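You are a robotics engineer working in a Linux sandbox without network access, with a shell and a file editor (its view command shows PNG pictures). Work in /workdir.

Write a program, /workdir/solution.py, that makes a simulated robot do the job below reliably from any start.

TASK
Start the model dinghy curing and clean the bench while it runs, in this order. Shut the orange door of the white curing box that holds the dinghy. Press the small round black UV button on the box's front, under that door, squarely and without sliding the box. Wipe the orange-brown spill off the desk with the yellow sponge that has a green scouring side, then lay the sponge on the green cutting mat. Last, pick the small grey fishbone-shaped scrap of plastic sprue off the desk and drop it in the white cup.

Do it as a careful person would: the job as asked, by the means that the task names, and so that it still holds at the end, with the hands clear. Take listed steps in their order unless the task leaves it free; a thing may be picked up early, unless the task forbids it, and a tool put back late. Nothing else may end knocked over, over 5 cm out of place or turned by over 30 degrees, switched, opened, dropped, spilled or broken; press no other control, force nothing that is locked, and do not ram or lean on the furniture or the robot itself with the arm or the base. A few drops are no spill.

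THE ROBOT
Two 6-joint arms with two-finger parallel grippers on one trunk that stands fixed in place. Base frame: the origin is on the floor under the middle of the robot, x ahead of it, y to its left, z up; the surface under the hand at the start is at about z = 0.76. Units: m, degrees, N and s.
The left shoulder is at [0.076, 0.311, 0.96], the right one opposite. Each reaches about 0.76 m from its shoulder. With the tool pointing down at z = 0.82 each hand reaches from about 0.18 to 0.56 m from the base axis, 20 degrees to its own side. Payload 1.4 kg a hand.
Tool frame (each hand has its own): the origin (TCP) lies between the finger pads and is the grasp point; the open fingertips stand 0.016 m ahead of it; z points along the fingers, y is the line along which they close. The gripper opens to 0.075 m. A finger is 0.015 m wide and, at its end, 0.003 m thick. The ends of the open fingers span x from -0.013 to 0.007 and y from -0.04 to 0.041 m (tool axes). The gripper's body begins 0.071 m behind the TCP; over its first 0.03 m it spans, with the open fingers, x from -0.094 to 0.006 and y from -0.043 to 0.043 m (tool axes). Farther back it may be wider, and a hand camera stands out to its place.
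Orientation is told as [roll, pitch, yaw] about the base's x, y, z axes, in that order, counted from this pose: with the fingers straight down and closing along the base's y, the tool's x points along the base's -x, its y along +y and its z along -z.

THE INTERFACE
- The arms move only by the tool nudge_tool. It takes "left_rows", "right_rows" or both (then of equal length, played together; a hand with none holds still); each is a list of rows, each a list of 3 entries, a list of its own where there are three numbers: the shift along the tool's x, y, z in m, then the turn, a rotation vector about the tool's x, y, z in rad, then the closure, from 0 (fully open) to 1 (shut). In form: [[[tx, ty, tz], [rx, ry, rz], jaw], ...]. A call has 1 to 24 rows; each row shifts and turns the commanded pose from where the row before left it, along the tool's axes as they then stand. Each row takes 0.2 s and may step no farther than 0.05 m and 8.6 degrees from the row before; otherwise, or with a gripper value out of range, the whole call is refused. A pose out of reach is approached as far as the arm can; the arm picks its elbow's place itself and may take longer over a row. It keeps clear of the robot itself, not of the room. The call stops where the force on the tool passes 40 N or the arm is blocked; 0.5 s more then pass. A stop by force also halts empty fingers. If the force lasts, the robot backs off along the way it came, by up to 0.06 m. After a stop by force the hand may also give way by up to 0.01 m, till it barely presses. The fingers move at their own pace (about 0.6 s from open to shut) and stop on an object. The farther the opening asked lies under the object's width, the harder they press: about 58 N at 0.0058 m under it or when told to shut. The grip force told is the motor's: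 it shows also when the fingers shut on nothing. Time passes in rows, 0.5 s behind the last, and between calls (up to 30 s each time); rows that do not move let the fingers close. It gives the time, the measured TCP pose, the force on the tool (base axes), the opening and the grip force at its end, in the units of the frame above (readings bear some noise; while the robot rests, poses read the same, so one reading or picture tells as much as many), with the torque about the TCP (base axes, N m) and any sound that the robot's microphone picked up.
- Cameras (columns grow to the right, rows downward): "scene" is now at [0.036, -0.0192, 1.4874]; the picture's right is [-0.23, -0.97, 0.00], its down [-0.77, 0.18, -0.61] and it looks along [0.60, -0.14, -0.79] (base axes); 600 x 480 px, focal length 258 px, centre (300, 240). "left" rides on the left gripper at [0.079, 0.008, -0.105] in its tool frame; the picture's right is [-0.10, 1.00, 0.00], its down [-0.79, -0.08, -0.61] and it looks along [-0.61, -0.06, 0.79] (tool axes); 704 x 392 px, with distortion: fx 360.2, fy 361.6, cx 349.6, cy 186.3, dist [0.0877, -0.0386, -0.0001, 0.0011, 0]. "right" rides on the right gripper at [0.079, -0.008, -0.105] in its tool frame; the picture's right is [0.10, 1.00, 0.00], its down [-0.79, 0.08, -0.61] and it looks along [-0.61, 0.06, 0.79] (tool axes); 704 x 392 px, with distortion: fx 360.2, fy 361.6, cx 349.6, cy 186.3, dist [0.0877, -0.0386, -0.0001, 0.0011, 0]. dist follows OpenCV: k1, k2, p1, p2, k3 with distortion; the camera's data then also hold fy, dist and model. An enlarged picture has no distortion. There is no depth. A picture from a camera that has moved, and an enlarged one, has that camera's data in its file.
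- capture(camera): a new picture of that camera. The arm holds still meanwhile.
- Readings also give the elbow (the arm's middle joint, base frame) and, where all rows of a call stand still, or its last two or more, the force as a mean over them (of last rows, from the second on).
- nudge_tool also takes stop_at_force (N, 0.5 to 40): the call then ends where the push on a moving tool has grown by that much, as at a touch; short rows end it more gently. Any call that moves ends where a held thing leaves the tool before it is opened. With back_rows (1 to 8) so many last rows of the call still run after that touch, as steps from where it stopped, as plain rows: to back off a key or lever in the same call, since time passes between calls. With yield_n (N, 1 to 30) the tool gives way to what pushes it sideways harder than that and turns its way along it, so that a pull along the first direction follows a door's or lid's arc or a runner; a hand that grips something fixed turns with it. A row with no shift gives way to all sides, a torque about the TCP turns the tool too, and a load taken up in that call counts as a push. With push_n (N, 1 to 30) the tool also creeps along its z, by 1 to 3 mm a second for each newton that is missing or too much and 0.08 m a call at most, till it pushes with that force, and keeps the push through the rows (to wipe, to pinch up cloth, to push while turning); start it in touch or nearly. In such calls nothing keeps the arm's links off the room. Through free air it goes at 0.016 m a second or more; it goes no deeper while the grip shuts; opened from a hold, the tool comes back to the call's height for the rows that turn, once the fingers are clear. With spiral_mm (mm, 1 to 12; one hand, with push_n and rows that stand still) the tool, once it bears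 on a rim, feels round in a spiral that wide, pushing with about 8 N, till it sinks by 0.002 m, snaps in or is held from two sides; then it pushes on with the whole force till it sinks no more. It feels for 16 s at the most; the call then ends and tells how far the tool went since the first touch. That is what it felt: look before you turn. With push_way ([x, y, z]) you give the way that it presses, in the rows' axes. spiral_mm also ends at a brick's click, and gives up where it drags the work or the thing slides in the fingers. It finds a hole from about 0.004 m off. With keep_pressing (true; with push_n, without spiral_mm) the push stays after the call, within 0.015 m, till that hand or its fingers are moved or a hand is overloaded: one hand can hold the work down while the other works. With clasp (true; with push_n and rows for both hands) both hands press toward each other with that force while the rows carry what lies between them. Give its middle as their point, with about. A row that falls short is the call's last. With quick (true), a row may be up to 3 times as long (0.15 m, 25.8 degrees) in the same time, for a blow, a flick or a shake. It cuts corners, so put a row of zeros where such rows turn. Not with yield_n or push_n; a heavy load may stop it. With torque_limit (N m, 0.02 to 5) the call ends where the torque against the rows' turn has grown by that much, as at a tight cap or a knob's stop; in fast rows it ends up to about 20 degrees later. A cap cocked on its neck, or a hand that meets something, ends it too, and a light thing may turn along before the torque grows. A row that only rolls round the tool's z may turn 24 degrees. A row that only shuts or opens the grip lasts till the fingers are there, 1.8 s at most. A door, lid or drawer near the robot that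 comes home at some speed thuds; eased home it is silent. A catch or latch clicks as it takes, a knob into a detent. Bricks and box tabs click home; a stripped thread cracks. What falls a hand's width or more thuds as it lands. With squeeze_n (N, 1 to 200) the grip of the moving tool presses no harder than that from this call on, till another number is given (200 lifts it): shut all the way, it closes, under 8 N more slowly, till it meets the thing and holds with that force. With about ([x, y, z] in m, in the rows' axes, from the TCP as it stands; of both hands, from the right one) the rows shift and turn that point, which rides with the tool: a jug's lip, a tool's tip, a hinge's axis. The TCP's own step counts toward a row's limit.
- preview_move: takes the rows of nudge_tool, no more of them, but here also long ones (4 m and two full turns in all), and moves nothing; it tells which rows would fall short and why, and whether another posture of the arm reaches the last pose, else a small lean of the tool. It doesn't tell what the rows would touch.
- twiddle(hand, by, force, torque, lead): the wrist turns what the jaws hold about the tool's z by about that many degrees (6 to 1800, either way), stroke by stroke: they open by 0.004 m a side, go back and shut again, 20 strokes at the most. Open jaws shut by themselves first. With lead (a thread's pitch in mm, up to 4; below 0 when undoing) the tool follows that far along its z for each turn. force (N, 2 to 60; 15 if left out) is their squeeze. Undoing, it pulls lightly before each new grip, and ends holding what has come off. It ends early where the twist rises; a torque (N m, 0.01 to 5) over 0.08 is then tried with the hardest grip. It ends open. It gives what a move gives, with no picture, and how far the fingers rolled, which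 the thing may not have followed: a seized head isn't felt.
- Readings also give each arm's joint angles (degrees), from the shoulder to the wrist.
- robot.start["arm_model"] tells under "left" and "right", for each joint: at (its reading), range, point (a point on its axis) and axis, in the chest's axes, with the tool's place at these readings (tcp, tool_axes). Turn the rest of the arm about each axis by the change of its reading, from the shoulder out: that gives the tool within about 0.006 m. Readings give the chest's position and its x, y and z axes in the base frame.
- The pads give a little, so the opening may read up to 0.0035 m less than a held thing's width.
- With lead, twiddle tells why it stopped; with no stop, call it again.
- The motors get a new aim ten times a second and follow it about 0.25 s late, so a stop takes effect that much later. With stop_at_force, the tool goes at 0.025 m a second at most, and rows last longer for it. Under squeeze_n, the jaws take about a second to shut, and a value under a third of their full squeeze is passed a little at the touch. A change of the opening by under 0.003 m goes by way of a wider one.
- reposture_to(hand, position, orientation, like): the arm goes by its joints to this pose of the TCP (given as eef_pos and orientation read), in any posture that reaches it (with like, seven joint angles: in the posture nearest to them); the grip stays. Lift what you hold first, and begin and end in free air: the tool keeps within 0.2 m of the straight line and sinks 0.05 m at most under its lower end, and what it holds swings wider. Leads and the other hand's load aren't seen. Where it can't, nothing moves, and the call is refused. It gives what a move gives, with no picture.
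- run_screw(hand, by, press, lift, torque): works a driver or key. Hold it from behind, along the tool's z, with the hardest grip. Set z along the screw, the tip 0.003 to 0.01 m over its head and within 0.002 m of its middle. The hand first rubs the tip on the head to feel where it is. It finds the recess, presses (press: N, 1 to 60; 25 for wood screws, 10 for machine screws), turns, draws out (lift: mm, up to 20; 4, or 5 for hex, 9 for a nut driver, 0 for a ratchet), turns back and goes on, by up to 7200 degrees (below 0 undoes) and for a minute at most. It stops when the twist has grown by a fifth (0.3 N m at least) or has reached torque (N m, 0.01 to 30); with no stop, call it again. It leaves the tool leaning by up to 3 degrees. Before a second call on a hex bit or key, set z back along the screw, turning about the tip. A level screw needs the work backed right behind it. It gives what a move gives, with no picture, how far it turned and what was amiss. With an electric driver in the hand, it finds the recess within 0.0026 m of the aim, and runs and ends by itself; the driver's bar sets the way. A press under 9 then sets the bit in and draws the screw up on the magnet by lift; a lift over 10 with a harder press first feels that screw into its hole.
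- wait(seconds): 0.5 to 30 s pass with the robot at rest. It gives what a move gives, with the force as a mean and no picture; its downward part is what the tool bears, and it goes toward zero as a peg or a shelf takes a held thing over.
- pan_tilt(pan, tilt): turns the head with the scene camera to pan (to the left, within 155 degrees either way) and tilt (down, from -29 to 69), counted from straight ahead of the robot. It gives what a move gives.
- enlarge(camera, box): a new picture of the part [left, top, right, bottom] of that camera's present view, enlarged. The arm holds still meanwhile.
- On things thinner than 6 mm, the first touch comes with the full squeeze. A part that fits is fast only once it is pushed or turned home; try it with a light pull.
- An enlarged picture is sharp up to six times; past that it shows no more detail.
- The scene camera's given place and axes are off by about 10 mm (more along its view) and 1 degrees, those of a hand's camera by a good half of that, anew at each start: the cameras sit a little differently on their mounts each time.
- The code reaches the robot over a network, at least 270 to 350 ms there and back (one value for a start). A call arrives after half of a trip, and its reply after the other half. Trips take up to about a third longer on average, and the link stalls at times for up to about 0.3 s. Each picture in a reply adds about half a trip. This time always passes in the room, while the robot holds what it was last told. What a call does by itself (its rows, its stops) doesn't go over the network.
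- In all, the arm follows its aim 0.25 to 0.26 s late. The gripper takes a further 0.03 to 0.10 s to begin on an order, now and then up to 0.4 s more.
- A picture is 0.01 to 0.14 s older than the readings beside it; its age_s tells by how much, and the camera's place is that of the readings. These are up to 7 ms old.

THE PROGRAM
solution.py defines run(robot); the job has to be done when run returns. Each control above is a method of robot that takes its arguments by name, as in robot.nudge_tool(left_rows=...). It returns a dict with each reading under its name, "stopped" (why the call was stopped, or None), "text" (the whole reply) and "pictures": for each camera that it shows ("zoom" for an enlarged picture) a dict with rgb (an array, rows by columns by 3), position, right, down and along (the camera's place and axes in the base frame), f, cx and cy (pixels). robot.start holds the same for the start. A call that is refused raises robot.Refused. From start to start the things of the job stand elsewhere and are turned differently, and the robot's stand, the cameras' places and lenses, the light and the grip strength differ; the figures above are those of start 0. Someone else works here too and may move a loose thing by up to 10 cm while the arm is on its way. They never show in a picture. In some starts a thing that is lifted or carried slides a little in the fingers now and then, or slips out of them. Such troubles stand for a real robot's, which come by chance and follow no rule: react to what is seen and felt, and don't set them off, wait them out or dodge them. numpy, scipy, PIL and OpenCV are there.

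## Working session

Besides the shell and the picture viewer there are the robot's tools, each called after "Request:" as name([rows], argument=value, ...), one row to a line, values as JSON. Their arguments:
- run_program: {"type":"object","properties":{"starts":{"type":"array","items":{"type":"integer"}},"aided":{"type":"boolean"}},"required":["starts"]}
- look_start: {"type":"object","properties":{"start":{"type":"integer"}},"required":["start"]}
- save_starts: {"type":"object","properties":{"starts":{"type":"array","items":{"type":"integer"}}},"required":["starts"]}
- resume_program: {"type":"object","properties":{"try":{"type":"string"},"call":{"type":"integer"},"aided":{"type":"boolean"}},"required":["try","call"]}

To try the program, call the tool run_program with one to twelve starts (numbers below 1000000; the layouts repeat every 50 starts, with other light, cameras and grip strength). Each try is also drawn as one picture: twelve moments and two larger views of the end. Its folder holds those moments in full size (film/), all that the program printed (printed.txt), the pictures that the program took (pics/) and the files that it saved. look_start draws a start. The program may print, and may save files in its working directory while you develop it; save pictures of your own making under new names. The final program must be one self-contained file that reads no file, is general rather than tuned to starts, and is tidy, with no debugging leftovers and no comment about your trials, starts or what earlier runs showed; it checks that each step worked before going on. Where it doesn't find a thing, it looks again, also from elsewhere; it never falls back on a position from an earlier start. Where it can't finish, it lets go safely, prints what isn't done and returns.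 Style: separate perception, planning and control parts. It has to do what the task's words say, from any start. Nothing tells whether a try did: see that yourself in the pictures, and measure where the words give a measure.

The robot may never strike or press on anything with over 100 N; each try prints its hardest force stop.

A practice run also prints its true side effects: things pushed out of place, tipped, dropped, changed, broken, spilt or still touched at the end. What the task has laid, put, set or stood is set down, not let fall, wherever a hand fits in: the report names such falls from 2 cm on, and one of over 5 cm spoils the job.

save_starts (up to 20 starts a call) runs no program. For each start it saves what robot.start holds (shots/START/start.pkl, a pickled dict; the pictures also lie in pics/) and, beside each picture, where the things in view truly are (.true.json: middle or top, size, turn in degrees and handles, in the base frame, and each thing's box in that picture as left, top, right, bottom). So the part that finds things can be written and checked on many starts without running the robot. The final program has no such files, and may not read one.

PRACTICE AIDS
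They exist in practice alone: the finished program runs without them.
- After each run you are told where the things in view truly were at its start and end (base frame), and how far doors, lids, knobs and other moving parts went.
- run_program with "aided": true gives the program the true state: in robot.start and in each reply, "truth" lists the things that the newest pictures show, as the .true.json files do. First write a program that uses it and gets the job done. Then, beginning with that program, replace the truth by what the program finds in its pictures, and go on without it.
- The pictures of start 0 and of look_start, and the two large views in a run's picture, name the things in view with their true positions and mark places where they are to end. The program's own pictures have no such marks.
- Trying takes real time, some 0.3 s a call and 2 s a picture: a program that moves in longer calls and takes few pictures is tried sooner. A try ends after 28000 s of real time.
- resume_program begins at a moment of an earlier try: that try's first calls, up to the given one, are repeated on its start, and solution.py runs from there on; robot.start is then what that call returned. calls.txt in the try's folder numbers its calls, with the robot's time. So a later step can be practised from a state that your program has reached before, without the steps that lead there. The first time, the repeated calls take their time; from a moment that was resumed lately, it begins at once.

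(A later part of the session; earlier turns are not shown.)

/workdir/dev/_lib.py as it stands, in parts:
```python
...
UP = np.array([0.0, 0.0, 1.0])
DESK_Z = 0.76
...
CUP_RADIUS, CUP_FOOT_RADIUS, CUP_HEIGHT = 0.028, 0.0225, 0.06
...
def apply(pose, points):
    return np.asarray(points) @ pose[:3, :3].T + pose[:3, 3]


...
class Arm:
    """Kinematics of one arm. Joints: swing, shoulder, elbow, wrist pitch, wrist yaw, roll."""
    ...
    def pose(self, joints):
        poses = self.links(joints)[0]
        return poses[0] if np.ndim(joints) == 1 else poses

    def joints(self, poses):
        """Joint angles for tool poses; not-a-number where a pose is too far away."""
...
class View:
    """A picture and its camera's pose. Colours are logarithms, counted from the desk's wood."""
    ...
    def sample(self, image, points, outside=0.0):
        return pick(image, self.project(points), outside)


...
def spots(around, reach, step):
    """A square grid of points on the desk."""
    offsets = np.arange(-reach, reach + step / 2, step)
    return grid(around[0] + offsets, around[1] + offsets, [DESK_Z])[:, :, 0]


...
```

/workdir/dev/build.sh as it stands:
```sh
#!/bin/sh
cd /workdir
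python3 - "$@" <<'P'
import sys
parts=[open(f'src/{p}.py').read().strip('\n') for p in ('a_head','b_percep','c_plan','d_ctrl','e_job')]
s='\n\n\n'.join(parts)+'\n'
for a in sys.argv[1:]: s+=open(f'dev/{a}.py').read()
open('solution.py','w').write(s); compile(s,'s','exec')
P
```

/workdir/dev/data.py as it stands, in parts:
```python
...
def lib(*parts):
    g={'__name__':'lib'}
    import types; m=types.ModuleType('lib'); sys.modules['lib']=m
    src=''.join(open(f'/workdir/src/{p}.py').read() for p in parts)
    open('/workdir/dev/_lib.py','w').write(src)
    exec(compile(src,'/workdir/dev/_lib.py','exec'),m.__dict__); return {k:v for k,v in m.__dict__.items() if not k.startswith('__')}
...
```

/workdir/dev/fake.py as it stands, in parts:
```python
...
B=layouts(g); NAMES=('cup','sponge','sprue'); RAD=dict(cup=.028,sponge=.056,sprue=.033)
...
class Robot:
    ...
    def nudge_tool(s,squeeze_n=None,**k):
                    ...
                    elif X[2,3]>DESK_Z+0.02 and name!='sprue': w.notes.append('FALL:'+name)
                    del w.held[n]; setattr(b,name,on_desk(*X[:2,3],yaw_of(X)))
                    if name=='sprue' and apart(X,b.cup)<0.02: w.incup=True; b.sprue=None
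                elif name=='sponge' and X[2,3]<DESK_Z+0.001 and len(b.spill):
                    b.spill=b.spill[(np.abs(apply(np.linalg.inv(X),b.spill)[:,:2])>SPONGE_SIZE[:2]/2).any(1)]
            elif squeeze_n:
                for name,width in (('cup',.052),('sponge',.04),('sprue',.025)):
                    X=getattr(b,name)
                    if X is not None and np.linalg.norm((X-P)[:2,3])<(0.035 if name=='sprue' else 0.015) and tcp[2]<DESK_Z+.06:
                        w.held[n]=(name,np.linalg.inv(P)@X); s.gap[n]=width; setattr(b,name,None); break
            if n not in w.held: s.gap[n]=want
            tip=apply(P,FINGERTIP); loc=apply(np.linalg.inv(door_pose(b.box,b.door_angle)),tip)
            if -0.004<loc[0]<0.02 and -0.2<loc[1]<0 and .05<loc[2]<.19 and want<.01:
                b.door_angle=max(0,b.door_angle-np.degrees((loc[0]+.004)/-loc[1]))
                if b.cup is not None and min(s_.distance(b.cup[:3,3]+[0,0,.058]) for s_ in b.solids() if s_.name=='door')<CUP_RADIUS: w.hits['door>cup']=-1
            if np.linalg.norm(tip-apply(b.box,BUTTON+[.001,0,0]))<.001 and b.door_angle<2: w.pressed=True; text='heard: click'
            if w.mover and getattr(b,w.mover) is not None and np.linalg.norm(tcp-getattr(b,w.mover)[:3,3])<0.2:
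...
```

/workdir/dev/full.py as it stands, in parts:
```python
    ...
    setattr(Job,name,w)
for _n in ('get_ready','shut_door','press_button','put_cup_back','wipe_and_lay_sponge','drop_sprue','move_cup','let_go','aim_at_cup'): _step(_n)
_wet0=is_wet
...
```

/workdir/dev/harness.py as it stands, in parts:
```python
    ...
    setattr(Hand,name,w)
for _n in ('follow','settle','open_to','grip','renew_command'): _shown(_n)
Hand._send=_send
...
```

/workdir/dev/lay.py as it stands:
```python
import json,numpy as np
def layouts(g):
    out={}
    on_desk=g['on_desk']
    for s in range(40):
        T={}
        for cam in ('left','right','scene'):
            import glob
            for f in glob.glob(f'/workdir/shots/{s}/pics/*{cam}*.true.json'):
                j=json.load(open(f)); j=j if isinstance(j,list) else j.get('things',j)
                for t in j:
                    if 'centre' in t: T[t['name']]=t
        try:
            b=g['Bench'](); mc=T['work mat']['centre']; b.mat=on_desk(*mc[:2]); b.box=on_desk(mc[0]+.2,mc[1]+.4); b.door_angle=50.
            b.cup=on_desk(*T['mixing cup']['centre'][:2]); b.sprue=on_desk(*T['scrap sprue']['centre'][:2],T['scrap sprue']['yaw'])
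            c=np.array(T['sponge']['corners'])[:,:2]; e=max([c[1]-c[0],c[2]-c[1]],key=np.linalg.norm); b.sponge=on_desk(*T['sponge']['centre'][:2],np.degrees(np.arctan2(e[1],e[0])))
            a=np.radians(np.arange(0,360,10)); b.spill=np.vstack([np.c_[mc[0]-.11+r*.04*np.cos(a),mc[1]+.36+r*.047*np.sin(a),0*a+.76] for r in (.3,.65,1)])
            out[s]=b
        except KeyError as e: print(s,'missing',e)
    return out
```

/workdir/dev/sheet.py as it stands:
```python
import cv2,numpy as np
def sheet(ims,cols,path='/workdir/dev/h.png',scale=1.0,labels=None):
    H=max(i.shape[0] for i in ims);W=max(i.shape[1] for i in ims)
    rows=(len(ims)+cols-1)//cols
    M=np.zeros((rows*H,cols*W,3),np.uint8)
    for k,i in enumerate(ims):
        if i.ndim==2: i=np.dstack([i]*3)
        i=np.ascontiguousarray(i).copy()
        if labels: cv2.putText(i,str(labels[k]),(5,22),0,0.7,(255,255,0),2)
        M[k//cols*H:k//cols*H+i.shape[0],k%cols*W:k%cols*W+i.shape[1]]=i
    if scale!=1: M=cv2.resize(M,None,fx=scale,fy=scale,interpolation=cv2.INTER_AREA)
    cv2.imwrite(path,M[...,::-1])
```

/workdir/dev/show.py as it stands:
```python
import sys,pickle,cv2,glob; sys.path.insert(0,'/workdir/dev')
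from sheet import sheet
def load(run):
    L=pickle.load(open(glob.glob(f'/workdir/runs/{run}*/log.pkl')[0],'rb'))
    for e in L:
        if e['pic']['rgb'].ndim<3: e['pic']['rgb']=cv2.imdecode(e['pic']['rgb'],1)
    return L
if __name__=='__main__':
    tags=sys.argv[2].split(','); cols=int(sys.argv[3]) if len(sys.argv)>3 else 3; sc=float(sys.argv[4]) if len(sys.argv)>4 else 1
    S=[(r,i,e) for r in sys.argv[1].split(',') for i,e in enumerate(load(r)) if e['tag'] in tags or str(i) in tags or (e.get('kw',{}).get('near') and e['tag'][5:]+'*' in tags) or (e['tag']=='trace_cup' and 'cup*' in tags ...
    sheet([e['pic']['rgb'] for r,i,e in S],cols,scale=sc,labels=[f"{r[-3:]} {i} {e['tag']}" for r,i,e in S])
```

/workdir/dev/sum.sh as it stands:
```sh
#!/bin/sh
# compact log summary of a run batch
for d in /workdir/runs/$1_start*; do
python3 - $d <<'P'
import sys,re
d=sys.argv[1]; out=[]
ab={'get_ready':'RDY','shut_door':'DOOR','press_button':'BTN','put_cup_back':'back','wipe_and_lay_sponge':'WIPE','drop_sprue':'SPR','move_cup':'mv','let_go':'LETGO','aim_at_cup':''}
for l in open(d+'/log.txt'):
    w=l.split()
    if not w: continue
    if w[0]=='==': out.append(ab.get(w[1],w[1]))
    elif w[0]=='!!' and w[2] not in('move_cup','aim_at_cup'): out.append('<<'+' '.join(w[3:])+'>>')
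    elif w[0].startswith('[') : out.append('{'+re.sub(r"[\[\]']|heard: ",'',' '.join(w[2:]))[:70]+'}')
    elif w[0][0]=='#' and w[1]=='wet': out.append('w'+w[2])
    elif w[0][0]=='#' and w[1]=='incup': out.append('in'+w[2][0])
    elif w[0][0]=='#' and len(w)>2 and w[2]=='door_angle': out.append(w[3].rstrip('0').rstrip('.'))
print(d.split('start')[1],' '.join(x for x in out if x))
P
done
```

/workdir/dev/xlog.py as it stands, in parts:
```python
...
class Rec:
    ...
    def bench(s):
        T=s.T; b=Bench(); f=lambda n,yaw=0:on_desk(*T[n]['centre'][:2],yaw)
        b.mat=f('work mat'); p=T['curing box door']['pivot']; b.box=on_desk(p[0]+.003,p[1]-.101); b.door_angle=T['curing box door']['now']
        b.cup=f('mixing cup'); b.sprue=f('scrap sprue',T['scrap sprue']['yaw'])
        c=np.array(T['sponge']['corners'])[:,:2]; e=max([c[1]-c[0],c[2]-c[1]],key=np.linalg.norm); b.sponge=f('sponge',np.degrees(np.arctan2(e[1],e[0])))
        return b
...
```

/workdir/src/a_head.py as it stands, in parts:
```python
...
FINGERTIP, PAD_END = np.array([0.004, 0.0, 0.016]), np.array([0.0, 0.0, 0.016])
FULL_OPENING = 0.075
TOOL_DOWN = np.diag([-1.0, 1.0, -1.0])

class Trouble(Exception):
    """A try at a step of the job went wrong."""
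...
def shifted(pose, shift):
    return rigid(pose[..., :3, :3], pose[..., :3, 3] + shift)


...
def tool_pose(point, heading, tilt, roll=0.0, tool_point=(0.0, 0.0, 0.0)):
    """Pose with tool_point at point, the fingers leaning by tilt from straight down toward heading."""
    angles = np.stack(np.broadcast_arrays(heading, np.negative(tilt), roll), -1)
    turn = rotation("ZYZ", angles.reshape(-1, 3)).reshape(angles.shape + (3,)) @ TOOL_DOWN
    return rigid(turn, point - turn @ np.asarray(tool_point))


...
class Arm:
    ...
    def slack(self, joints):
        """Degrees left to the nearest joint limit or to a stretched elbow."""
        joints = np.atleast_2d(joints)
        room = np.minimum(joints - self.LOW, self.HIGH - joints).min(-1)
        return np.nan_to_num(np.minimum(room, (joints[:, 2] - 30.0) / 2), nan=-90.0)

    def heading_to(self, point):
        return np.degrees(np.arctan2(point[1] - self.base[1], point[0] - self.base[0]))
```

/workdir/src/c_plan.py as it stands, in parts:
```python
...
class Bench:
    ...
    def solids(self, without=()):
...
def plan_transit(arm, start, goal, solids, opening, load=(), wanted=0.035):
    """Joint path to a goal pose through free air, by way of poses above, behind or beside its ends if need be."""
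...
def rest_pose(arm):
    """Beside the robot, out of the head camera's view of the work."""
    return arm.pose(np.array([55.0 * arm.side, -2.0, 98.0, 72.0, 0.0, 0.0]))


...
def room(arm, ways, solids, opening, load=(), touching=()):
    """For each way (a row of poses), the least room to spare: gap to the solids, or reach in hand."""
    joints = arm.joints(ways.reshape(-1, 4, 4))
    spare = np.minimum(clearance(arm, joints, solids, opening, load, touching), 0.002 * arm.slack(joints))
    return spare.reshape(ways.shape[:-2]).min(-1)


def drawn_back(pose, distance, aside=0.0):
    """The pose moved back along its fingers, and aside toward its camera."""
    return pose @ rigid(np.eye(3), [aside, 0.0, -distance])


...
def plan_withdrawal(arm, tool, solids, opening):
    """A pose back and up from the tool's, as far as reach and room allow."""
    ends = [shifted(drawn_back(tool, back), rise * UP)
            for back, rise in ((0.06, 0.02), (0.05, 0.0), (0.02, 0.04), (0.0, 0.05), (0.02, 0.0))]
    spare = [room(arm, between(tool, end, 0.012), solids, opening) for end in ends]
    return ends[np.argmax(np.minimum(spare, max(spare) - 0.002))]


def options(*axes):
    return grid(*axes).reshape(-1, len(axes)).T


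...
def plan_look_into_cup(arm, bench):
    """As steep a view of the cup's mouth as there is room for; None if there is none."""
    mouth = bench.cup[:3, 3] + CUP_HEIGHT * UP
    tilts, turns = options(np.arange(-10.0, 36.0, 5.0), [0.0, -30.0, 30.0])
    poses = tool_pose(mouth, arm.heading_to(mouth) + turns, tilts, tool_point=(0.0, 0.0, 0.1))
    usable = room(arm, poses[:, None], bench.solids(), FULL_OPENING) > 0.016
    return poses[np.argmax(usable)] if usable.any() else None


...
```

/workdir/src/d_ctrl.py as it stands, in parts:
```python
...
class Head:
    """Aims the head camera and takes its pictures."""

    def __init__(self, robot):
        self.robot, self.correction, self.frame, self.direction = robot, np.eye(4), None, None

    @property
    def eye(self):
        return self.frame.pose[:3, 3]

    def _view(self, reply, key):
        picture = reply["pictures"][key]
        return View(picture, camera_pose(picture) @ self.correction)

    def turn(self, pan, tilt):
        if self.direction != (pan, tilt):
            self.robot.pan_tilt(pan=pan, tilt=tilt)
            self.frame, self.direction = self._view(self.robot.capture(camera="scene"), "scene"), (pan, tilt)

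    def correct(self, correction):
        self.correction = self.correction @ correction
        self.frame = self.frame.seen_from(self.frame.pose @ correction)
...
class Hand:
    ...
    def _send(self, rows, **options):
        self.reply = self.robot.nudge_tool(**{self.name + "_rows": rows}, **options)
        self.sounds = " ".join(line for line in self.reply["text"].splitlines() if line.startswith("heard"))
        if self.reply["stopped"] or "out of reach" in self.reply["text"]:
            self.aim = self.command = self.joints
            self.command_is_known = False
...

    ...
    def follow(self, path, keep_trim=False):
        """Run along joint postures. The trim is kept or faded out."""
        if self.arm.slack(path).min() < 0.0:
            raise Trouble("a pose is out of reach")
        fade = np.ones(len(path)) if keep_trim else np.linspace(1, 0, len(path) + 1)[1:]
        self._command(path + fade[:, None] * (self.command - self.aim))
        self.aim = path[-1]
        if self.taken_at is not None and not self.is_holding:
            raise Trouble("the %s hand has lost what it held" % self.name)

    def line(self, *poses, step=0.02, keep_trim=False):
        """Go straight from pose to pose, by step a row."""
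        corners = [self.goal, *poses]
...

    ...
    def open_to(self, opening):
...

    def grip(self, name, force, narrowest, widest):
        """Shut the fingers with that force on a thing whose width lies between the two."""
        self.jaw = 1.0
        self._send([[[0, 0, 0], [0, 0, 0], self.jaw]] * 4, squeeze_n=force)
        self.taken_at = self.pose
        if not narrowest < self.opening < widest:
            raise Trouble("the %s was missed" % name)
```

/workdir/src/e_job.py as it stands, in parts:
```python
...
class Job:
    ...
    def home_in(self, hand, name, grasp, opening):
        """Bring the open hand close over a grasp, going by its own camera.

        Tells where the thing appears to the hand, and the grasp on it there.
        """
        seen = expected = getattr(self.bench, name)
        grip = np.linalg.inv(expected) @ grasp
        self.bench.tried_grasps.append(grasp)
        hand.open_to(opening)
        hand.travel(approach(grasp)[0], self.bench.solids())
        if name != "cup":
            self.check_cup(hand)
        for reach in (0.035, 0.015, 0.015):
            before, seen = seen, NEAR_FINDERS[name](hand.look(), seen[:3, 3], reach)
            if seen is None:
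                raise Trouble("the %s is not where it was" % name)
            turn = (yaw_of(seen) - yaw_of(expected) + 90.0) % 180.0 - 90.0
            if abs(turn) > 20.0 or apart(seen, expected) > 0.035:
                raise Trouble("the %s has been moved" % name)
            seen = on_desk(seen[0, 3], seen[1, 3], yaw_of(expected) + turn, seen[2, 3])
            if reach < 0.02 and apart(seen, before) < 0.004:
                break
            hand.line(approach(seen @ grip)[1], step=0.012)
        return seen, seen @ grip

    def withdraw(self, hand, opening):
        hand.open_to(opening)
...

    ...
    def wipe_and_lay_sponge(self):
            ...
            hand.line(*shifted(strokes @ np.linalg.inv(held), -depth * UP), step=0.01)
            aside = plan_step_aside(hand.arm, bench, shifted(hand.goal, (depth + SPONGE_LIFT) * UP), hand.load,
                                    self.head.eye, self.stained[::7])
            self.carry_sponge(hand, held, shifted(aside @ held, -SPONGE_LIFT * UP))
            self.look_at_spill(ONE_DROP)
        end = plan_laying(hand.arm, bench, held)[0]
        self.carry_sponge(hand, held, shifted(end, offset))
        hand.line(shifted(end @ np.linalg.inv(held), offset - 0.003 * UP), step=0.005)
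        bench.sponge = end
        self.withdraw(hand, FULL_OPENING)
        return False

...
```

View /workdir/dev/h.png

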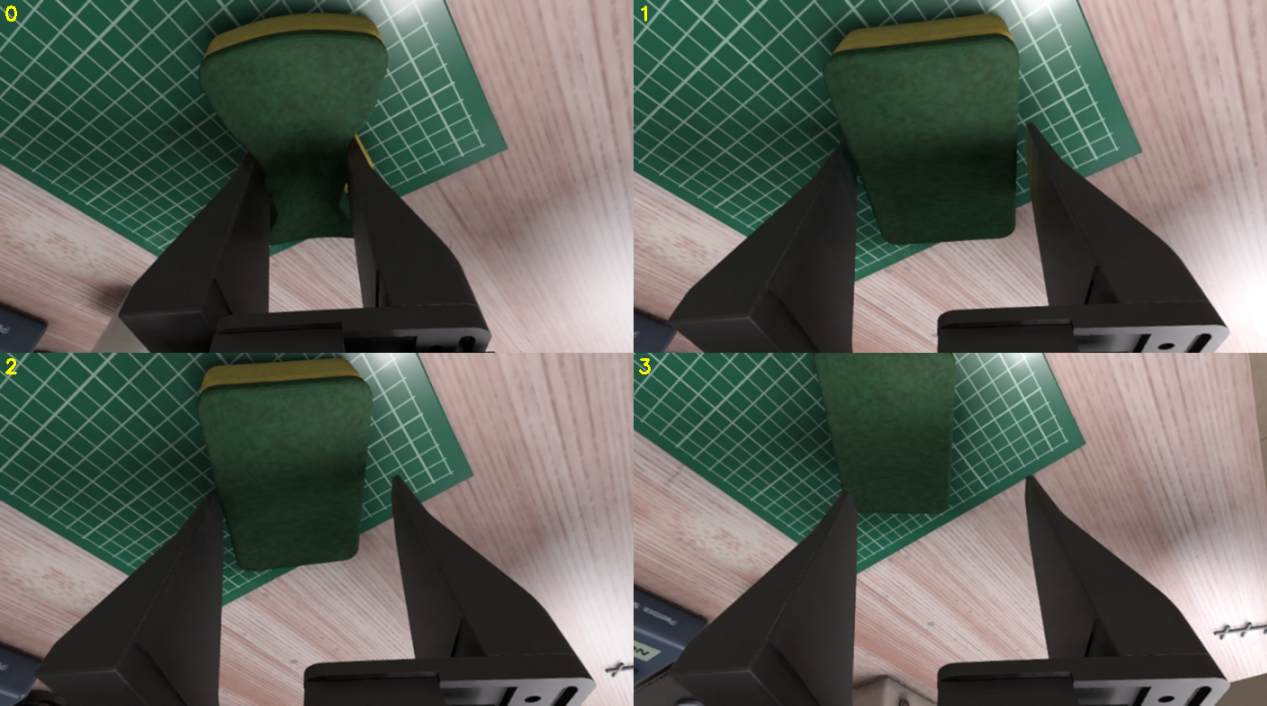

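```bash
cd /workdir; cat > dev/r13.py <<'P'
import sys; sys.path.insert(0,'/workdir/dev')
from show import *
from data import *
g=lib('a_head','b_percep'); globals().update(g)
def parts(view,cup):
    mouth = cup[:3, 3] + CUP_HEIGHT * UP
    toward_eye = (view.pose[:3, 3] - mouth) * [1, 1, 0]
    points = spots(mouth, CUP_RADIUS + 0.005, 0.0005) + (mouth[2] - DESK_Z) * UP
    inside = np.linalg.norm(points - mouth - 0.002 * toward_eye / np.linalg.norm(toward_eye), axis=-1) < 0.0245
    cool = cv2.GaussianBlur(view.sample(view.green + view.blue, points), (0, 0), 1.0)
    cool = np.where(inside, cool, np.maximum(cool, np.median(cool[inside])))
    thin = cv2.morphologyEx(cool, cv2.MORPH_TOPHAT, cv2.getStructuringElement(cv2.MORPH_ELLIPSE, (15, 15)))
    rgb=np.dstack([view.sample(view.rgb[...,k],points) for k in range(3)]).astype(np.uint8)
    return np.percentile(thin[inside], 99.0),rgb[::-1,::-1],(np.clip(thin*inside/.1,0,1)*255).astype(np.uint8)[::-1,::-1]
if __name__=='__main__':
    ims=[];lab=[];V=[]
    for d in sorted(sum([glob.glob('runs/%s_start*'%p) for p in sys.argv[1].split(',')],[])):
        if not glob.glob(d+'/log.pkl'): continue
        for e in load(d[5:]+'/../'+d[5:]) if 0 else load(d[5:]):
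            if e['tag']=='incup':
                v=View(e['pic'],e['pose']); s,rgb,thin=parts(v,e['cup']); V.append((round(float(s),3),d[5:],'hand' if v.rgb.shape[1]==704 else 'head',rgb,thin))
    V.sort(key=lambda x:x[0]); print([x[:3] for x in V[:14]],np.median([x[0] for x in V]))
    for s,d,k,rgb,thin in V[:8]: ims+=[cv2.resize(rgb,None,fx=1.3,fy=1.3),cv2.resize(thin,None,fx=1.3,fy=1.3)]; lab+=[d[-3:]+k,s]
    sheet(ims,8,labels=lab)
P
python3 dev/r13.py 020,023,024; grep -n "incup" -B3 runs/024_start106/log.txt | cut -c1-140
```

```text
[(0.021, '024_start106', 'hand'), (0.034, '024_start119', 'head'), (0.053, '024_start106', 'head'), (0.061, '024_start114', 'head'), (0.064, '020_start84', 'head'), (0.068, '023_start82', 'head'), (0.07, '023_start102', 'head'), (0.074, '024_start87', 'head'), (0.075, '024_start120', 'head'), (0.079, '024_start123', 'head'), (0.08, '020_start78', 'head'), (0.08, '020_start81', 'head'), (0.08, '023_start106', 'head'), (0.08, '024_start112', 'head')] 0.083
184- #66 t307 sprue None 0.03
185- #67 t307 sprue None 0.02
186- #68 t307 sprue None 0.03
187: #69 incup False
188-   164 fol l t315.9 pos [559.5  82.1 906.8] err [1.2 2.  4.9] F [-8.7, 4.9, -1.0] gap 0.044 0.1
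189-   166 fol l t321.9 pos [ 190.7  555.8 1015.4] err [ 3.1  2.3 -0.4] F [3.6, 4.4, 2.3] gap 0.044 0.0
190- #70 t322 _cup* [605.1  80.  758.2] 0 0.48
191: #71 incup False
```

View /workdir/dev/h.png

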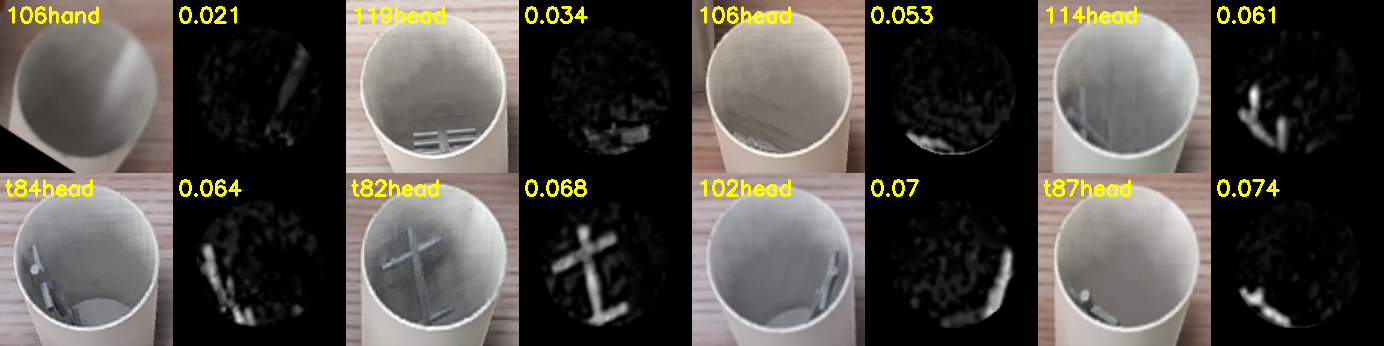

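```bash
cd /workdir; python3 - <<'P'
def sub(path,a,b,n=1):
    s=open(path).read(); assert s.count(a)>=1,(path,a); open(path,'w').write(s.replace(a,b) if n==0 else s.replace(a,b,n))
sub('src/c_plan.py','''    tilts, turns = options(np.arange(-10.0, 36.0, 5.0), [0.0, -30.0, 30.0])
    poses = tool_pose(mouth, arm.heading_to(mouth) + turns, tilts, tool_point=(0.0, 0.0, 0.1))
    usable = room(arm, poses[:, None], bench.solids(), FULL_OPENING) > 0.016
    return poses[np.argmax(usable)] if usable.any() else None
''','''    turns, tilts, rolls = options([0.0, -30.0, 30.0], np.arange(-10.0, 51.0, 5.0), [0.0, -50.0, 50.0, -100.0, 100.0])
    poses = tool_pose(mouth, arm.heading_to(mouth) + turns, tilts, rolls, tool_point=(0.0, 0.0, 0.1))
    usable = room(arm, poses[:, None], bench.solids(), FULL_OPENING) > 0.016
    camera_heights = (poses @ [*HAND_CAMERA, 1.0])[:, 2]
    return poses[np.argmax(np.where(usable, camera_heights, 0.0))] if usable.any() else None
''')
sub('src/a_head.py','''FULL_OPENING = 0.075
''','''FULL_OPENING, HAND_CAMERA = 0.075, (0.079, 0.0, -0.105)
''')
sub('src/d_ctrl.py','''        if self.arm.slack(path).min() < 0.0:''','''        if self.arm.slack(path).min() < -3.0:''')
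sub('src/d_ctrl.py','''    def grip(self, name, force, narrowest, widest):
        """Shut the fingers with that force on a thing whose width lies between the two."""
        self.jaw = 1.0
        self._send([[[0, 0, 0], [0, 0, 0], self.jaw]] * 4, squeeze_n=force)
        self.taken_at = self.pose
''','''    def shut(self, force):
        self.jaw = 1.0
        self._send([[[0, 0, 0], [0, 0, 0], self.jaw]] * 4, squeeze_n=force)

    def grip(self, name, force, narrowest, widest):
        """Shut the fingers with that force on a thing whose width lies between the two."""
        self.shut(force)
        self.taken_at = self.pose
''')
sub('src/d_ctrl.py','''    @property
    def is_holding(self):
        return self.taken_at is not None and self.opening > 0.012
''','''    @property
    def is_shut(self):
        return self.opening < 0.012

    @property
    def is_holding(self):
        return self.taken_at is not None and not self.is_shut
''')
sub('src/e_job.py','''        hand.open_to(opening)
        hand.line(plan_withdrawal(hand.arm, hand.goal, self.bench.solids(), opening), step=0.012)
''','''        hand.open_to(opening)
        hand.line(hand.pose, plan_withdrawal(hand.arm, hand.pose, self.bench.solids(), opening), step=0.012)

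    def release_sponge(self, hand):
        """Lift the open fingers off the sponge and feel whether it clings to them. If so, take it down again."""
        for _ in range(3):
            hand.open_to(FULL_OPENING)
            down = hand.pose
            hand.line(down, shifted(drawn_back(down, 0.025), 0.022 * UP), step=0.008)
            hand.shut(8.0)
            if hand.is_shut:
                return
            hand.line(down, step=0.005)
        raise Trouble("the sponge clings to the fingers")
''')
sub('src/e_job.py','''        bench.sponge = end
        self.withdraw(hand, FULL_OPENING)
''','''        bench.sponge = end
        self.release_sponge(hand)
''')
P
grep -n "def let_go" -A12 src/e_job.py; grep -n "thud" -B8 -A3 runs/024_start123/log.txt | cut -c1-140
```

```text
194:    def let_go(self):
195-        """Lower what a hand still holds to the desk, draw the hands back and park them."""
196-        for hand in (self.left, self.right):
197-            if apart(hand.goal, rest_pose(hand.arm)) < 0.05:
198-                continue
199-            if hand.is_holding:
200-                if abs(hand.goal[2, 2] - hand.taken_at[2, 2]) > 0.1:
201-                    hand.travel(shifted(hand.taken_at, 0.05 * UP), self.bench.solids())
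202-                hand.line(shifted(hand.goal, (hand.taken_at[2, 3] - hand.goal[2, 3] - 0.002) * UP), step=0.005)
203-            self.withdraw(hand, FULL_OPENING if hand.taken_at is not None else FULL_OPENING * (1 - hand.jaw))
204-        self.park()
205-
206-    def move_cup(self, places, turns=(0.0, -30.0, 30.0, -60.0, 60.0)):
20- #8 t39 sprue [492.  297.8 760. ] -43 0.09
21-   22 ope l t42.3 pos [ 207.   532.1 1013. ] err [ 1.  -0.4 -1.1] F [1.0, 1.0, 1.1] gap 0.0 41.2
22-   23 fol l t45.6 pos [501.7 284.4 927.9] err [0.3 4.6 4. ] F [1.6, -0.1, 2.8] gap 0.0 40.8
23- #9 t46 cup [616.5  23.7 760. ] 0 0.88
24-   25 fol l t50.2 pos [598.4 199.9 914.8] err [-2.4  2.2  2.4] F [-9.6, 2.5, -0.3] gap 0.0 41.0
25- #10 t50 door_angle 11.75 
26-   27 fol l t53.0 pos [619.1 196.5 914.3] err [-1.1  2.7  1.9] F [-5.5, 1.4, 0.1] gap 0.0 41.3
27- #11 t53 door_angle 2.5 
28:  [29 t56.8]  ['heard: thud']
29-   29 fol l t56.8 pos [623.5 194.7 914.2] err [-2.4  1.5  1.7] F [-4.8, 1.8, -0.6] gap 0.0 41.2
30- #12 t57 door_angle 0.75 
31-   31 fol l t59.0 pos [623.6 194.7 914.3] err [-3.9  1.6  1.8] F [-7.5, 1.6, 0.3] gap 0.0 40.9
```

```bash
cd /workdir; python3 - <<'P'
def sub(path,a,b,n=1):
    s=open(path).read(); assert s.count(a)>=1,(path,a); open(path,'w').write(s.replace(a,b) if n==0 else s.replace(a,b,n))
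sub('src/e_job.py','''            if hand.is_shut:
                return
            hand.line(down, step=0.005)
''','''            if hand.is_shut:
                return self.withdraw(hand, 0.0)
            hand.taken_at = down
            hand.line(down, step=0.005)
''')
sub('dev/fake.py','''and tcp[2]<DESK_Z+.06:''','''and tcp[2]<DESK_Z+(.045 if name=='sponge' else .06):''')
sub('dev/full.py',"'let_go','aim_at_cup')","'let_go','aim_at_cup','release_sponge')")
sub('dev/harness.py',"'open_to','grip',","'open_to','shut',")
sub('dev/sum.sh',"'aim_at_cup':''","'aim_at_cup':'','release_sponge':'rel'")
P
export OMP_NUM_THREADS=1 OPENBLAS_NUM_THREADS=1; python3 dev/fake.py 'range(40)' 0 0 | cut -c1-250; python3 - <<'P'
import sys; sys.path.insert(0,'/workdir/dev')
from fake import *
out=[]
for b in B:
    b=replace(b,door_angle=0.0,sponge=None); r=[]
    for arm in (Arm(1),Arm(-1)):
        p=plan_look_into_cup(arm,b)
        if p is None: r.append(None); continue
        d=apply(p,HAND_CAMERA)-b.cup[:3,3]-CUP_HEIGHT*UP; r.append(round(np.degrees(np.arccos(d[2]/np.linalg.norm(d)))))
    out.append(tuple(r))
print(out)
P
dev/build.sh harness full
```

```text
40 of 40 time [235. 272.] cpu [1. 5.]
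Traceback (most recent call last):
  File "<stdin>", line 5, in <module>
    raise TypeError("replace() should be called on dataclass instances")
TypeError: replace() should be called on dataclass instances
```

```bash
cd /workdir; python3 - <<'P'
import sys; sys.path.insert(0,'/workdir/dev')
from fake import *
out=[]
for i in range(40):
    b=replace(B[i],door_angle=0.0,sponge=None); r=[]
    for arm in (Arm(1),Arm(-1)):
        p=plan_look_into_cup(arm,b)
        if p is None: r.append(None); continue
        d=apply(p,HAND_CAMERA)-b.cup[:3,3]-CUP_HEIGHT*UP; r.append(round(np.degrees(np.arccos(d[2]/np.linalg.norm(d)))))
        try: plan_transit(arm,arm.joints(rest_pose(arm)),p,b.solids(),.075)
        except Trouble: r[-1]='X'
    out.append(tuple(r))
print(out)
P
```

```text
[(33, 29), (21, 22), (21, 26), (22, 23), (37, 23), (33, 33), (26, 33), (29, 22), (26, 41), (21, 22), (21, 21), (29, 22), (33, 23), (21, 22), (37, 26), (21, 26), (37, 26), (29, 23), (23, 33), (21, 23), (26, 26), (29, 33), (29, 26), (29, 33), (41, 37), (29, 41), (21, 23), (21, 22), (26, 29), (26, 23), (33, 23), (21, 23), (37, 29), (23, 33), (21, 23), (23, 29), (21, 22), (33, 26), (29, 33), (26, 29)]
```

Request:
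run_program(starts=[117,106,124,127,128,130,131,132,134,135,136,138])

```text
start 117: the program ran to its end; ended at 221 s after 120 calls; force stops 0; side effects: none; picture: runs/027_start117/film.png
truly, at the start (base frame, m): curing box door middle [0.516, 0.254, 0.881], turned to 50.0 degrees (shut 0.0, open 110.0); curing box start button middle [0.598, 0.155, 0.787], slid to -0.0 (shut 0.0, open 0.002); sponge middle [0.254, 0.049, 0.776]; work mat top [0.4, -0.18, 0.763], turned -90.0 degrees; scrap sprue middle [0.234, 0.274, 0.762], turned -22.0 degrees; mixing cup middle [0.564, -0.035, 0.79], turned -103.0 degrees; work mat middle [0.4, -0.18, 0.761], turned -90.0 degrees
truly, at the end (base frame, m): curing box door middle [0.596, 0.216, 0.881], turned to 0.0 degrees (shut 0.0, open 110.0); curing box start button middle [0.598, 0.155, 0.787], slid to -0.0 (shut 0.0, open 0.002); sponge middle [0.364, -0.104, 0.779]; work mat top [0.4, -0.18, 0.763], turned -90.0 degrees; scrap sprue middle [0.567, -0.035, 0.788], turned 22.0 degrees; mixing cup middle [0.565, -0.036, 0.79], turned -103.0 degrees; spare rudder middle [0.35, -0.78, 0.762], turned -90.0 degrees
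truly, parts that move: curing box door turns from 0 (shut) to 110 (open) degrees: 50 at the start, -0 to 50 on the way, 0 at the end; curing box start button slides from 0 (shut) to 2 (open) mm: -0 at the start, -0 to 1.5 on the way, -0 at the end; parts scale tare button slides from 0 (shut) to 2 (open) mm: -0 at the start, -0 to -0 on the way, -0 at the end; charger start button slides from 0 (shut) to 2 (open) mm: -0 at the start, -0 to -0 on the way, -0 at the end
All done.

start 106: the program ran to its end; ended at 300 s after 154 calls; force stops 0; side effects: none; picture: runs/027_start106/film.png
truly, at the start (base frame, m): curing box door middle [0.566, 0.204, 0.881], turned to 50.0 degrees (shut 0.0, open 110.0); curing box start button middle [0.648, 0.105, 0.787], slid to -0.0 (shut 0.0, open 0.002); sponge middle [0.425, -0.016, 0.776]; work mat top [0.45, -0.23, 0.763], turned -90.0 degrees; scrap sprue middle [0.326, 0.258, 0.762], turned -132.0 degrees; mixing cup middle [0.602, 0.041, 0.79], turned 104.0 degrees; work mat middle [0.45, -0.23, 0.761], turned -90.0 degrees
truly, at the end (base frame, m): curing box door middle [0.646, 0.166, 0.881], turned to 0.0 degrees (shut 0.0, open 110.0); curing box start button middle [0.648, 0.105, 0.787], slid to -0.0 (shut 0.0, open 0.002); sponge middle [0.406, -0.155, 0.779]; work mat top [0.45, -0.23, 0.763], turned -90.0 degrees; scrap sprue middle [0.605, 0.05, 0.794], turned -138.0 degrees; mixing cup middle [0.601, 0.046, 0.79], turned 104.0 degrees; spare rudder middle [0.4, -0.83, 0.762], turned -90.0 degrees
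truly, parts that move: curing box door turns from 0 (shut) to 110 (open) degrees: 50 at the start, -0 to 50 on the way, 0 at the end; curing box start button slides from 0 (shut) to 2 (open) mm: -0 at the start, -0 to 1.5 on the way, -0 at the end; parts scale tare button slides from 0 (shut) to 2 (open) mm: -0 at the start, -0 to -0 on the way, -0 at the end; charger start button slides from 0 (shut) to 2 (open) mm: -0 at the start, -0 to -0 on the way, -0 at the end
All done.

start 124: the program ran to its end; ended at 230 s after 122 calls; force stops 0; side effects: none; picture: runs/027_start124/film.png
truly, at the start (base frame, m): curing box door middle [0.616, 0.254, 0.881], turned to 50.0 degrees (shut 0.0, open 110.0); curing box start button middle [0.698, 0.155, 0.787], slid to -0.0 (shut 0.0, open 0.002); sponge middle [0.384, 0.039, 0.776]; work mat top [0.5, -0.18, 0.763], turned -90.0 degrees; scrap sprue middle [0.441, 0.319, 0.762], turned -81.0 degrees; mixing cup middle [0.688, -0.016, 0.79], turned -61.0 degrees; work mat middle [0.5, -0.18, 0.761], turned -90.0 degrees
truly, at the end (base frame, m): curing box door middle [0.696, 0.216, 0.881], turned to 0.0 degrees (shut 0.0, open 110.0); curing box start button middle [0.698, 0.155, 0.787], slid to -0.0 (shut 0.0, open 0.002); sponge middle [0.467, -0.102, 0.779]; work mat top [0.5, -0.18, 0.763], turned -90.0 degrees; scrap sprue middle [0.693, -0.011, 0.79], turned 48.0 degrees; mixing cup middle [0.689, -0.016, 0.79], turned -61.0 degrees; spare rudder middle [0.45, -0.78, 0.762], turned -90.0 degrees
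truly, parts that move: curing box door turns from 0 (shut) to 110 (open) degrees: 50 at the start, -0 to 50 on the way, 0 at the end; curing box start button slides from 0 (shut) to 2 (open) mm: -0 at the start, -0 to 1.5 on the way, -0 at the end; parts scale tare button slides from 0 (shut) to 2 (open) mm: -0 at the start, -0 to -0 on the way, -0 at the end; charger start button slides from 0 (shut) to 2 (open) mm: -0 at the start, -0 to -0 on the way, -0 at the end
All done.

start 127: the program ran to its end; ended at 307 s after 158 calls; force stops 0; side effects: none; picture: runs/027_start127/film.png
truly, at the start (base frame, m): curing box door middle [0.566, 0.154, 0.881], turned to 50.0 degrees (shut 0.0, open 110.0); curing box start button middle [0.648, 0.055, 0.787], slid to -0.0 (shut 0.0, open 0.002); sponge middle [0.286, -0.048, 0.776]; scrap sprue middle [0.471, 0.214, 0.762], turned 150.0 degrees; mixing cup middle [0.463, 0.046, 0.79], turned 50.0 degrees; work mat middle [0.45, -0.28, 0.761], turned -90.0 degrees
truly, at the end (base frame, m): curing box door middle [0.646, 0.116, 0.881], turned to 0.0 degrees (shut 0.0, open 110.0); curing box start button middle [0.648, 0.055, 0.787], slid to -0.0 (shut 0.0, open 0.002); sponge middle [0.448, -0.282, 0.779]; work mat top [0.45, -0.28, 0.763], turned -90.0 degrees; scrap sprue middle [0.466, 0.046, 0.788], turned -82.0 degrees; mixing cup middle [0.466, 0.044, 0.79], turned 49.0 degrees; work mat middle [0.45, -0.28, 0.761], turned -90.0 degrees
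truly, parts that move: curing box door turns from 0 (shut) to 110 (open) degrees: 50 at the start, -0 to 50 on the way, 0 at the end; curing box start button slides from 0 (shut) to 2 (open) mm: -0 at the start, -0 to 1.5 on the way, -0 at the end; parts scale tare button slides from 0 (shut) to 2 (open) mm: -0 at the start, -0 to -0 on the way, -0 at the end; charger start button slides from 0 (shut) to 2 (open) mm: -0 at the start, -0 to -0 on the way, -0 at the end
All done.

start 128: the program ran to its end; ended at 301 s after 152 calls; force stops 0; side effects: none; picture: runs/027_start128/film.png
truly, at the start (base frame, m): curing box door middle [0.566, 0.254, 0.881], turned to 50.0 degrees (shut 0.0, open 110.0); curing box start button middle [0.648, 0.155, 0.787], slid to -0.0 (shut 0.0, open 0.002); sponge middle [0.394, 0.035, 0.776]; work mat top [0.45, -0.18, 0.763], turned -90.0 degrees; scrap sprue middle [0.446, 0.252, 0.762], turned -176.0 degrees; mixing cup middle [0.582, 0.056, 0.79], turned 76.0 degrees; work mat middle [0.45, -0.18, 0.761], turned -90.0 degrees
truly, at the end (base frame, m): curing box door middle [0.646, 0.216, 0.881], turned to 0.0 degrees (shut 0.0, open 110.0); curing box start button middle [0.648, 0.155, 0.787], slid to -0.0 (shut 0.0, open 0.002); sponge middle [0.411, -0.101, 0.779]; work mat top [0.45, -0.18, 0.763], turned -90.0 degrees; scrap sprue middle [0.588, 0.054, 0.788], turned -146.0 degrees; mixing cup middle [0.586, 0.053, 0.79], turned 74.0 degrees; spare rudder middle [0.4, -0.78, 0.762], turned -90.0 degrees
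truly, parts that move: curing box door turns from 0 (shut) to 110 (open) degrees: 50 at the start, -0 to 50 on the way, 0 at the end; curing box start button slides from 0 (shut) to 2 (open) mm: -0 at the start, -0 to 1.2 on the way, -0 at the end; parts scale tare button slides from 0 (shut) to 2 (open) mm: -0 at the start, -0 to -0 on the way, -0 at the end; charger start button slides from 0 (shut) to 2 (open) mm: -0 at the start, -0 to -0 on the way, -0 at the end
All done.

start 130: the program ran to its end; ended at 235 s after 124 calls; force stops 0; side effects: none; picture: runs/027_start130/film.png
truly, at the start (base frame, m): curing box door middle [0.516, 0.204, 0.881], turned to 50.0 degrees (shut 0.0, open 110.0); curing box start button middle [0.598, 0.105, 0.787], slid to -0.0 (shut 0.0, open 0.002); sponge middle [0.369, -0.005, 0.776]; work mat top [0.4, -0.23, 0.763], turned -90.0 degrees; scrap sprue middle [0.401, 0.201, 0.762], turned -134.0 degrees; mixing cup middle [0.585, -0.098, 0.79], turned -65.0 degrees; work mat middle [0.4, -0.23, 0.761], turned -90.0 degrees
truly, at the end (base frame, m): curing box door middle [0.596, 0.166, 0.881], turned to 0.0 degrees (shut 0.0, open 110.0); sponge middle [0.363, -0.153, 0.779]; work mat top [0.4, -0.23, 0.763], turned -90.0 degrees; scrap sprue middle [0.588, -0.1, 0.788], turned 150.0 degrees; mixing cup middle [0.586, -0.099, 0.79], turned -65.0 degrees; spare rudder middle [0.35, -0.83, 0.762], turned -90.0 degrees; work mat middle [0.4, -0.23, 0.761], turned -90.0 degrees
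truly, parts that move: curing box door turns from 0 (shut) to 110 (open) degrees: 50 at the start, -0 to 50 on the way, 0 at the end; curing box start button slides from 0 (shut) to 2 (open) mm: -0 at the start, -0 to 1.5 on the way, -0 at the end; parts scale tare button slides from 0 (shut) to 2 (open) mm: -0 at the start, -0 to -0 on the way, -0 at the end; charger start button slides from 0 (shut) to 2 (open) mm: -0 at the start, -0 to -0 on the way, -0 at the end
All done.

start 131: the program ran to its end; ended at 306 s after 157 calls; force stops 0; side effects: none; picture: runs/027_start131/film.png
truly, at the start (base frame, m): curing box door middle [0.566, 0.204, 0.881], turned to 50.0 degrees (shut 0.0, open 110.0); curing box start button middle [0.648, 0.105, 0.787], slid to -0.0 (shut 0.0, open 0.002); sponge middle [0.291, -0.018, 0.776]; work mat top [0.45, -0.23, 0.763], turned -90.0 degrees; scrap sprue middle [0.305, 0.241, 0.762], turned 117.0 degrees; mixing cup middle [0.462, 0.075, 0.79], turned -91.0 degrees; work mat middle [0.45, -0.23, 0.761], turned -90.0 degrees
truly, at the end (base frame, m): curing box door middle [0.646, 0.166, 0.881], turned to 0.0 degrees (shut 0.0, open 110.0); curing box start button middle [0.648, 0.105, 0.787], slid to -0.0 (shut 0.0, open 0.002); sponge middle [0.421, -0.15, 0.779]; work mat top [0.45, -0.23, 0.763], turned -90.0 degrees; scrap sprue middle [0.458, 0.069, 0.792], turned 85.0 degrees; mixing cup middle [0.465, 0.074, 0.79], turned -90.0 degrees; spare rudder middle [0.4, -0.83, 0.762], turned -90.0 degrees; work mat middle [0.45, -0.23, 0.761], turned -90.0 degrees
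truly, parts that move: curing box door turns from 0 (shut) to 110 (open) degrees: 50 at the start, -0 to 50 on the way, 0 at the end; curing box start button slides from 0 (shut) to 2 (open) mm: -0 at the start, -0 to 1.5 on the way, -0 at the end; parts scale tare button slides from 0 (shut) to 2 (open) mm: -0 at the start, -0 to -0 on the way, -0 at the end; charger start button slides from 0 (shut) to 2 (open) mm: -0 at the start, -0 to -0 on the way, -0 at the end
All done.

start 132: the program ran to its end; ended at 228 s after 122 calls; force stops 0; side effects: none; picture: runs/027_start132/film.png
truly, at the start (base frame, m): curing box door middle [0.566, 0.204, 0.881], turned to 50.0 degrees (shut 0.0, open 110.0); curing box start button middle [0.648, 0.105, 0.787], slid to -0.0 (shut 0.0, open 0.002); sponge middle [0.412, 0.02, 0.776]; work mat top [0.45, -0.23, 0.763], turned -90.0 degrees; scrap sprue middle [0.489, 0.231, 0.762], turned 150.0 degrees; mixing cup middle [0.621, -0.072, 0.79], turned 116.0 degrees; work mat middle [0.45, -0.23, 0.761], turned -90.0 degrees
truly, at the end (base frame, m): curing box door middle [0.646, 0.166, 0.881], turned to 0.0 degrees (shut 0.0, open 110.0); sponge middle [0.415, -0.154, 0.779]; work mat top [0.45, -0.23, 0.763], turned -90.0 degrees; scrap sprue middle [0.624, -0.074, 0.788], turned 150.0 degrees; mixing cup middle [0.622, -0.072, 0.79], turned 116.0 degrees; spare rudder middle [0.4, -0.83, 0.762], turned -90.0 degrees
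truly, parts that move: curing box door turns from 0 (shut) to 110 (open) degrees: 50 at the start, -0 to 50 on the way, 0 at the end; curing box start button slides from 0 (shut) to 2 (open) mm: -0 at the start, -0 to 1.4 on the way, -0 at the end; parts scale tare button slides from 0 (shut) to 2 (open) mm: -0 at the start, -0 to -0 on the way, -0 at the end; charger start button slides from 0 (shut) to 2 (open) mm: -0 at the start, -0 to -0 on the way, -0 at the end
All done.

start 134: the program ran to its end; ended at 341 s after 170 calls; force stops 0; side effects: none; picture: runs/027_start134/film.png
truly, at the start (base frame, m): curing box door middle [0.516, 0.204, 0.881], turned to 50.0 degrees (shut 0.0, open 110.0); curing box start button middle [0.598, 0.105, 0.787], slid to -0.0 (shut 0.0, open 0.002); sponge middle [0.261, -0.024, 0.776]; work mat top [0.4, -0.23, 0.763], turned -90.0 degrees; scrap sprue middle [0.439, 0.243, 0.762], turned 140.0 degrees; mixing cup middle [0.463, 0.07, 0.79], turned 41.0 degrees; work mat middle [0.4, -0.23, 0.761], turned -90.0 degrees; resin dinghy middle [0.69, 0.17, 0.823], turned -90.0 degrees; curing box middle [0.69, 0.17, 0.855], turned -90.0 degrees
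truly, at the end (base frame, m): curing box door middle [0.596, 0.166, 0.881], turned to 0.0 degrees (shut 0.0, open 110.0); curing box start button middle [0.598, 0.105, 0.787], slid to -0.0 (shut 0.0, open 0.002); sponge middle [0.365, -0.153, 0.779]; work mat top [0.4, -0.23, 0.763], turned -90.0 degrees; scrap sprue middle [0.469, 0.067, 0.788], turned 147.0 degrees; mixing cup middle [0.467, 0.068, 0.79], turned 42.0 degrees; work mat middle [0.4, -0.23, 0.761], turned -90.0 degrees; spare rudder middle [0.35, -0.83, 0.762], turned -90.0 degrees
truly, parts that move: curing box door turns from 0 (shut) to 110 (open) degrees: 50 at the start, -0 to 50 on the way, 0 at the end; curing box start button slides from 0 (shut) to 2 (open) mm: -0 at the start, -0 to 1.5 on the way, -0 at the end; parts scale tare button slides from 0 (shut) to 2 (open) mm: -0 at the start, -0 to -0 on the way, -0 at the end; charger start button slides from 0 (shut) to 2 (open) mm: -0 at the start, -0 to -0 on the way, -0 at the end
Trouble: the left arm was stopped: out of reach
All done.

start 135: the program ran to its end; ended at 310 s after 156 calls; force stops 0; side effects: none; picture: runs/027_start135/film.png
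truly, at the start (base frame, m): curing box door middle [0.566, 0.204, 0.881], turned to 50.0 degrees (shut 0.0, open 110.0); curing box start button middle [0.648, 0.105, 0.787], slid to -0.0 (shut 0.0, open 0.002); sponge middle [0.422, -0.01, 0.776]; work mat top [0.45, -0.23, 0.763], turned -90.0 degrees; scrap sprue middle [0.385, 0.218, 0.762], turned 145.0 degrees; mixing cup middle [0.559, 0.048, 0.79], turned 50.0 degrees; work mat middle [0.45, -0.23, 0.761], turned -90.0 degrees
truly, at the end (base frame, m): curing box door middle [0.646, 0.166, 0.881], turned to 0.0 degrees (shut 0.0, open 110.0); curing box start button middle [0.648, 0.105, 0.787], slid to -0.0 (shut 0.0, open 0.002); sponge middle [0.417, -0.151, 0.779]; work mat top [0.45, -0.23, 0.763], turned -90.0 degrees; scrap sprue middle [0.565, 0.05, 0.788], turned -89.0 degrees; mixing cup middle [0.565, 0.048, 0.79], turned 51.0 degrees; spare rudder middle [0.4, -0.83, 0.762], turned -90.0 degrees
truly, parts that move: curing box door turns from 0 (shut) to 110 (open) degrees: 50 at the start, -0 to 50 on the way, 0 at the end; curing box start button slides from 0 (shut) to 2 (open) mm: -0 at the start, -0 to 1.5 on the way, -0 at the end; parts scale tare button slides from 0 (shut) to 2 (open) mm: -0 at the start, -0 to -0 on the way, -0 at the end; charger start button slides from 0 (shut) to 2 (open) mm: -0 at the start, -0 to -0 on the way, -0 at the end
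All done.

start 136: the program ran to its end; ended at 241 s after 128 calls; force stops 0; side effects: none; picture: runs/027_start136/film.png
truly, at the start (base frame, m): curing box door middle [0.616, 0.204, 0.881], turned to 50.0 degrees (shut 0.0, open 110.0); curing box start button middle [0.698, 0.105, 0.787], slid to -0.0 (shut 0.0, open 0.002); sponge middle [0.377, 0.009, 0.776]; scrap sprue middle [0.505, 0.243, 0.762], turned -117.0 degrees; mixing cup middle [0.475, 0.019, 0.79], turned 91.0 degrees; work mat middle [0.5, -0.23, 0.761], turned -90.0 degrees
truly, at the end (base frame, m): curing box door middle [0.696, 0.166, 0.881], turned to 0.0 degrees (shut 0.0, open 110.0); curing box start button middle [0.698, 0.105, 0.787], slid to -0.0 (shut 0.0, open 0.002); sponge middle [0.463, -0.153, 0.779]; work mat top [0.5, -0.23, 0.763], turned -90.0 degrees; scrap sprue middle [0.498, -0.03, 0.788], turned 170.0 degrees; mixing cup middle [0.496, -0.028, 0.79], turned 93.0 degrees
truly, parts that move: curing box door turns from 0 (shut) to 110 (open) degrees: 50 at the start, -0 to 50 on the way, 0 at the end; curing box start button slides from 0 (shut) to 2 (open) mm: -0 at the start, -0 to 1.5 on the way, -0 at the end; parts scale tare button slides from 0 (shut) to 2 (open) mm: -0 at the start, -0 to -0 on the way, -0 at the end; charger start button slides from 0 (shut) to 2 (open) mm: -0 at the start, -0 to -0 on the way, -0 at the end
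Trouble: the cup is not where it was
All done.

start 138: the program ran to its end; ended at 264 s after 133 calls; force stops 0; side effects: none; picture: runs/027_start138/film.png
truly, at the start (base frame, m): curing box door middle [0.566, 0.204, 0.881], turned to 50.0 degrees (shut 0.0, open 110.0); sponge middle [0.392, 0.004, 0.776]; work mat top [0.45, -0.23, 0.763], turned -90.0 degrees; scrap sprue middle [0.299, 0.245, 0.762], turned -86.0 degrees; mixing cup middle [0.622, 0.01, 0.79], turned 84.0 degrees; work mat middle [0.45, -0.23, 0.761], turned -90.0 degrees
truly, at the end (base frame, m): curing box door middle [0.646, 0.166, 0.881], turned to 0.0 degrees (shut 0.0, open 110.0); curing box start button middle [0.648, 0.105, 0.787], slid to -0.0 (shut 0.0, open 0.002); sponge middle [0.416, -0.153, 0.779]; work mat top [0.45, -0.23, 0.763], turned -90.0 degrees; scrap sprue middle [0.622, 0.007, 0.788], turned -133.0 degrees; mixing cup middle [0.623, 0.009, 0.79], turned 84.0 degrees; spare rudder middle [0.4, -0.83, 0.762], turned -90.0 degrees; work mat middle [0.45, -0.23, 0.761], turned -90.0 degrees
truly, parts that move: curing box door turns from 0 (shut) to 110 (open) degrees: 50 at the start, -0 to 50 on the way, 0 at the end; curing box start button slides from 0 (shut) to 2 (open) mm: -0 at the start, -0 to 1.5 on the way, -0 at the end; parts scale tare button slides from 0 (shut) to 2 (open) mm: -0 at the start, -0 to -0 on the way, -0 at the end; charger start button slides from 0 (shut) to 2 (open) mm: -0 at the start, -0 to -0 on the way, -0 at the end
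All done.
```

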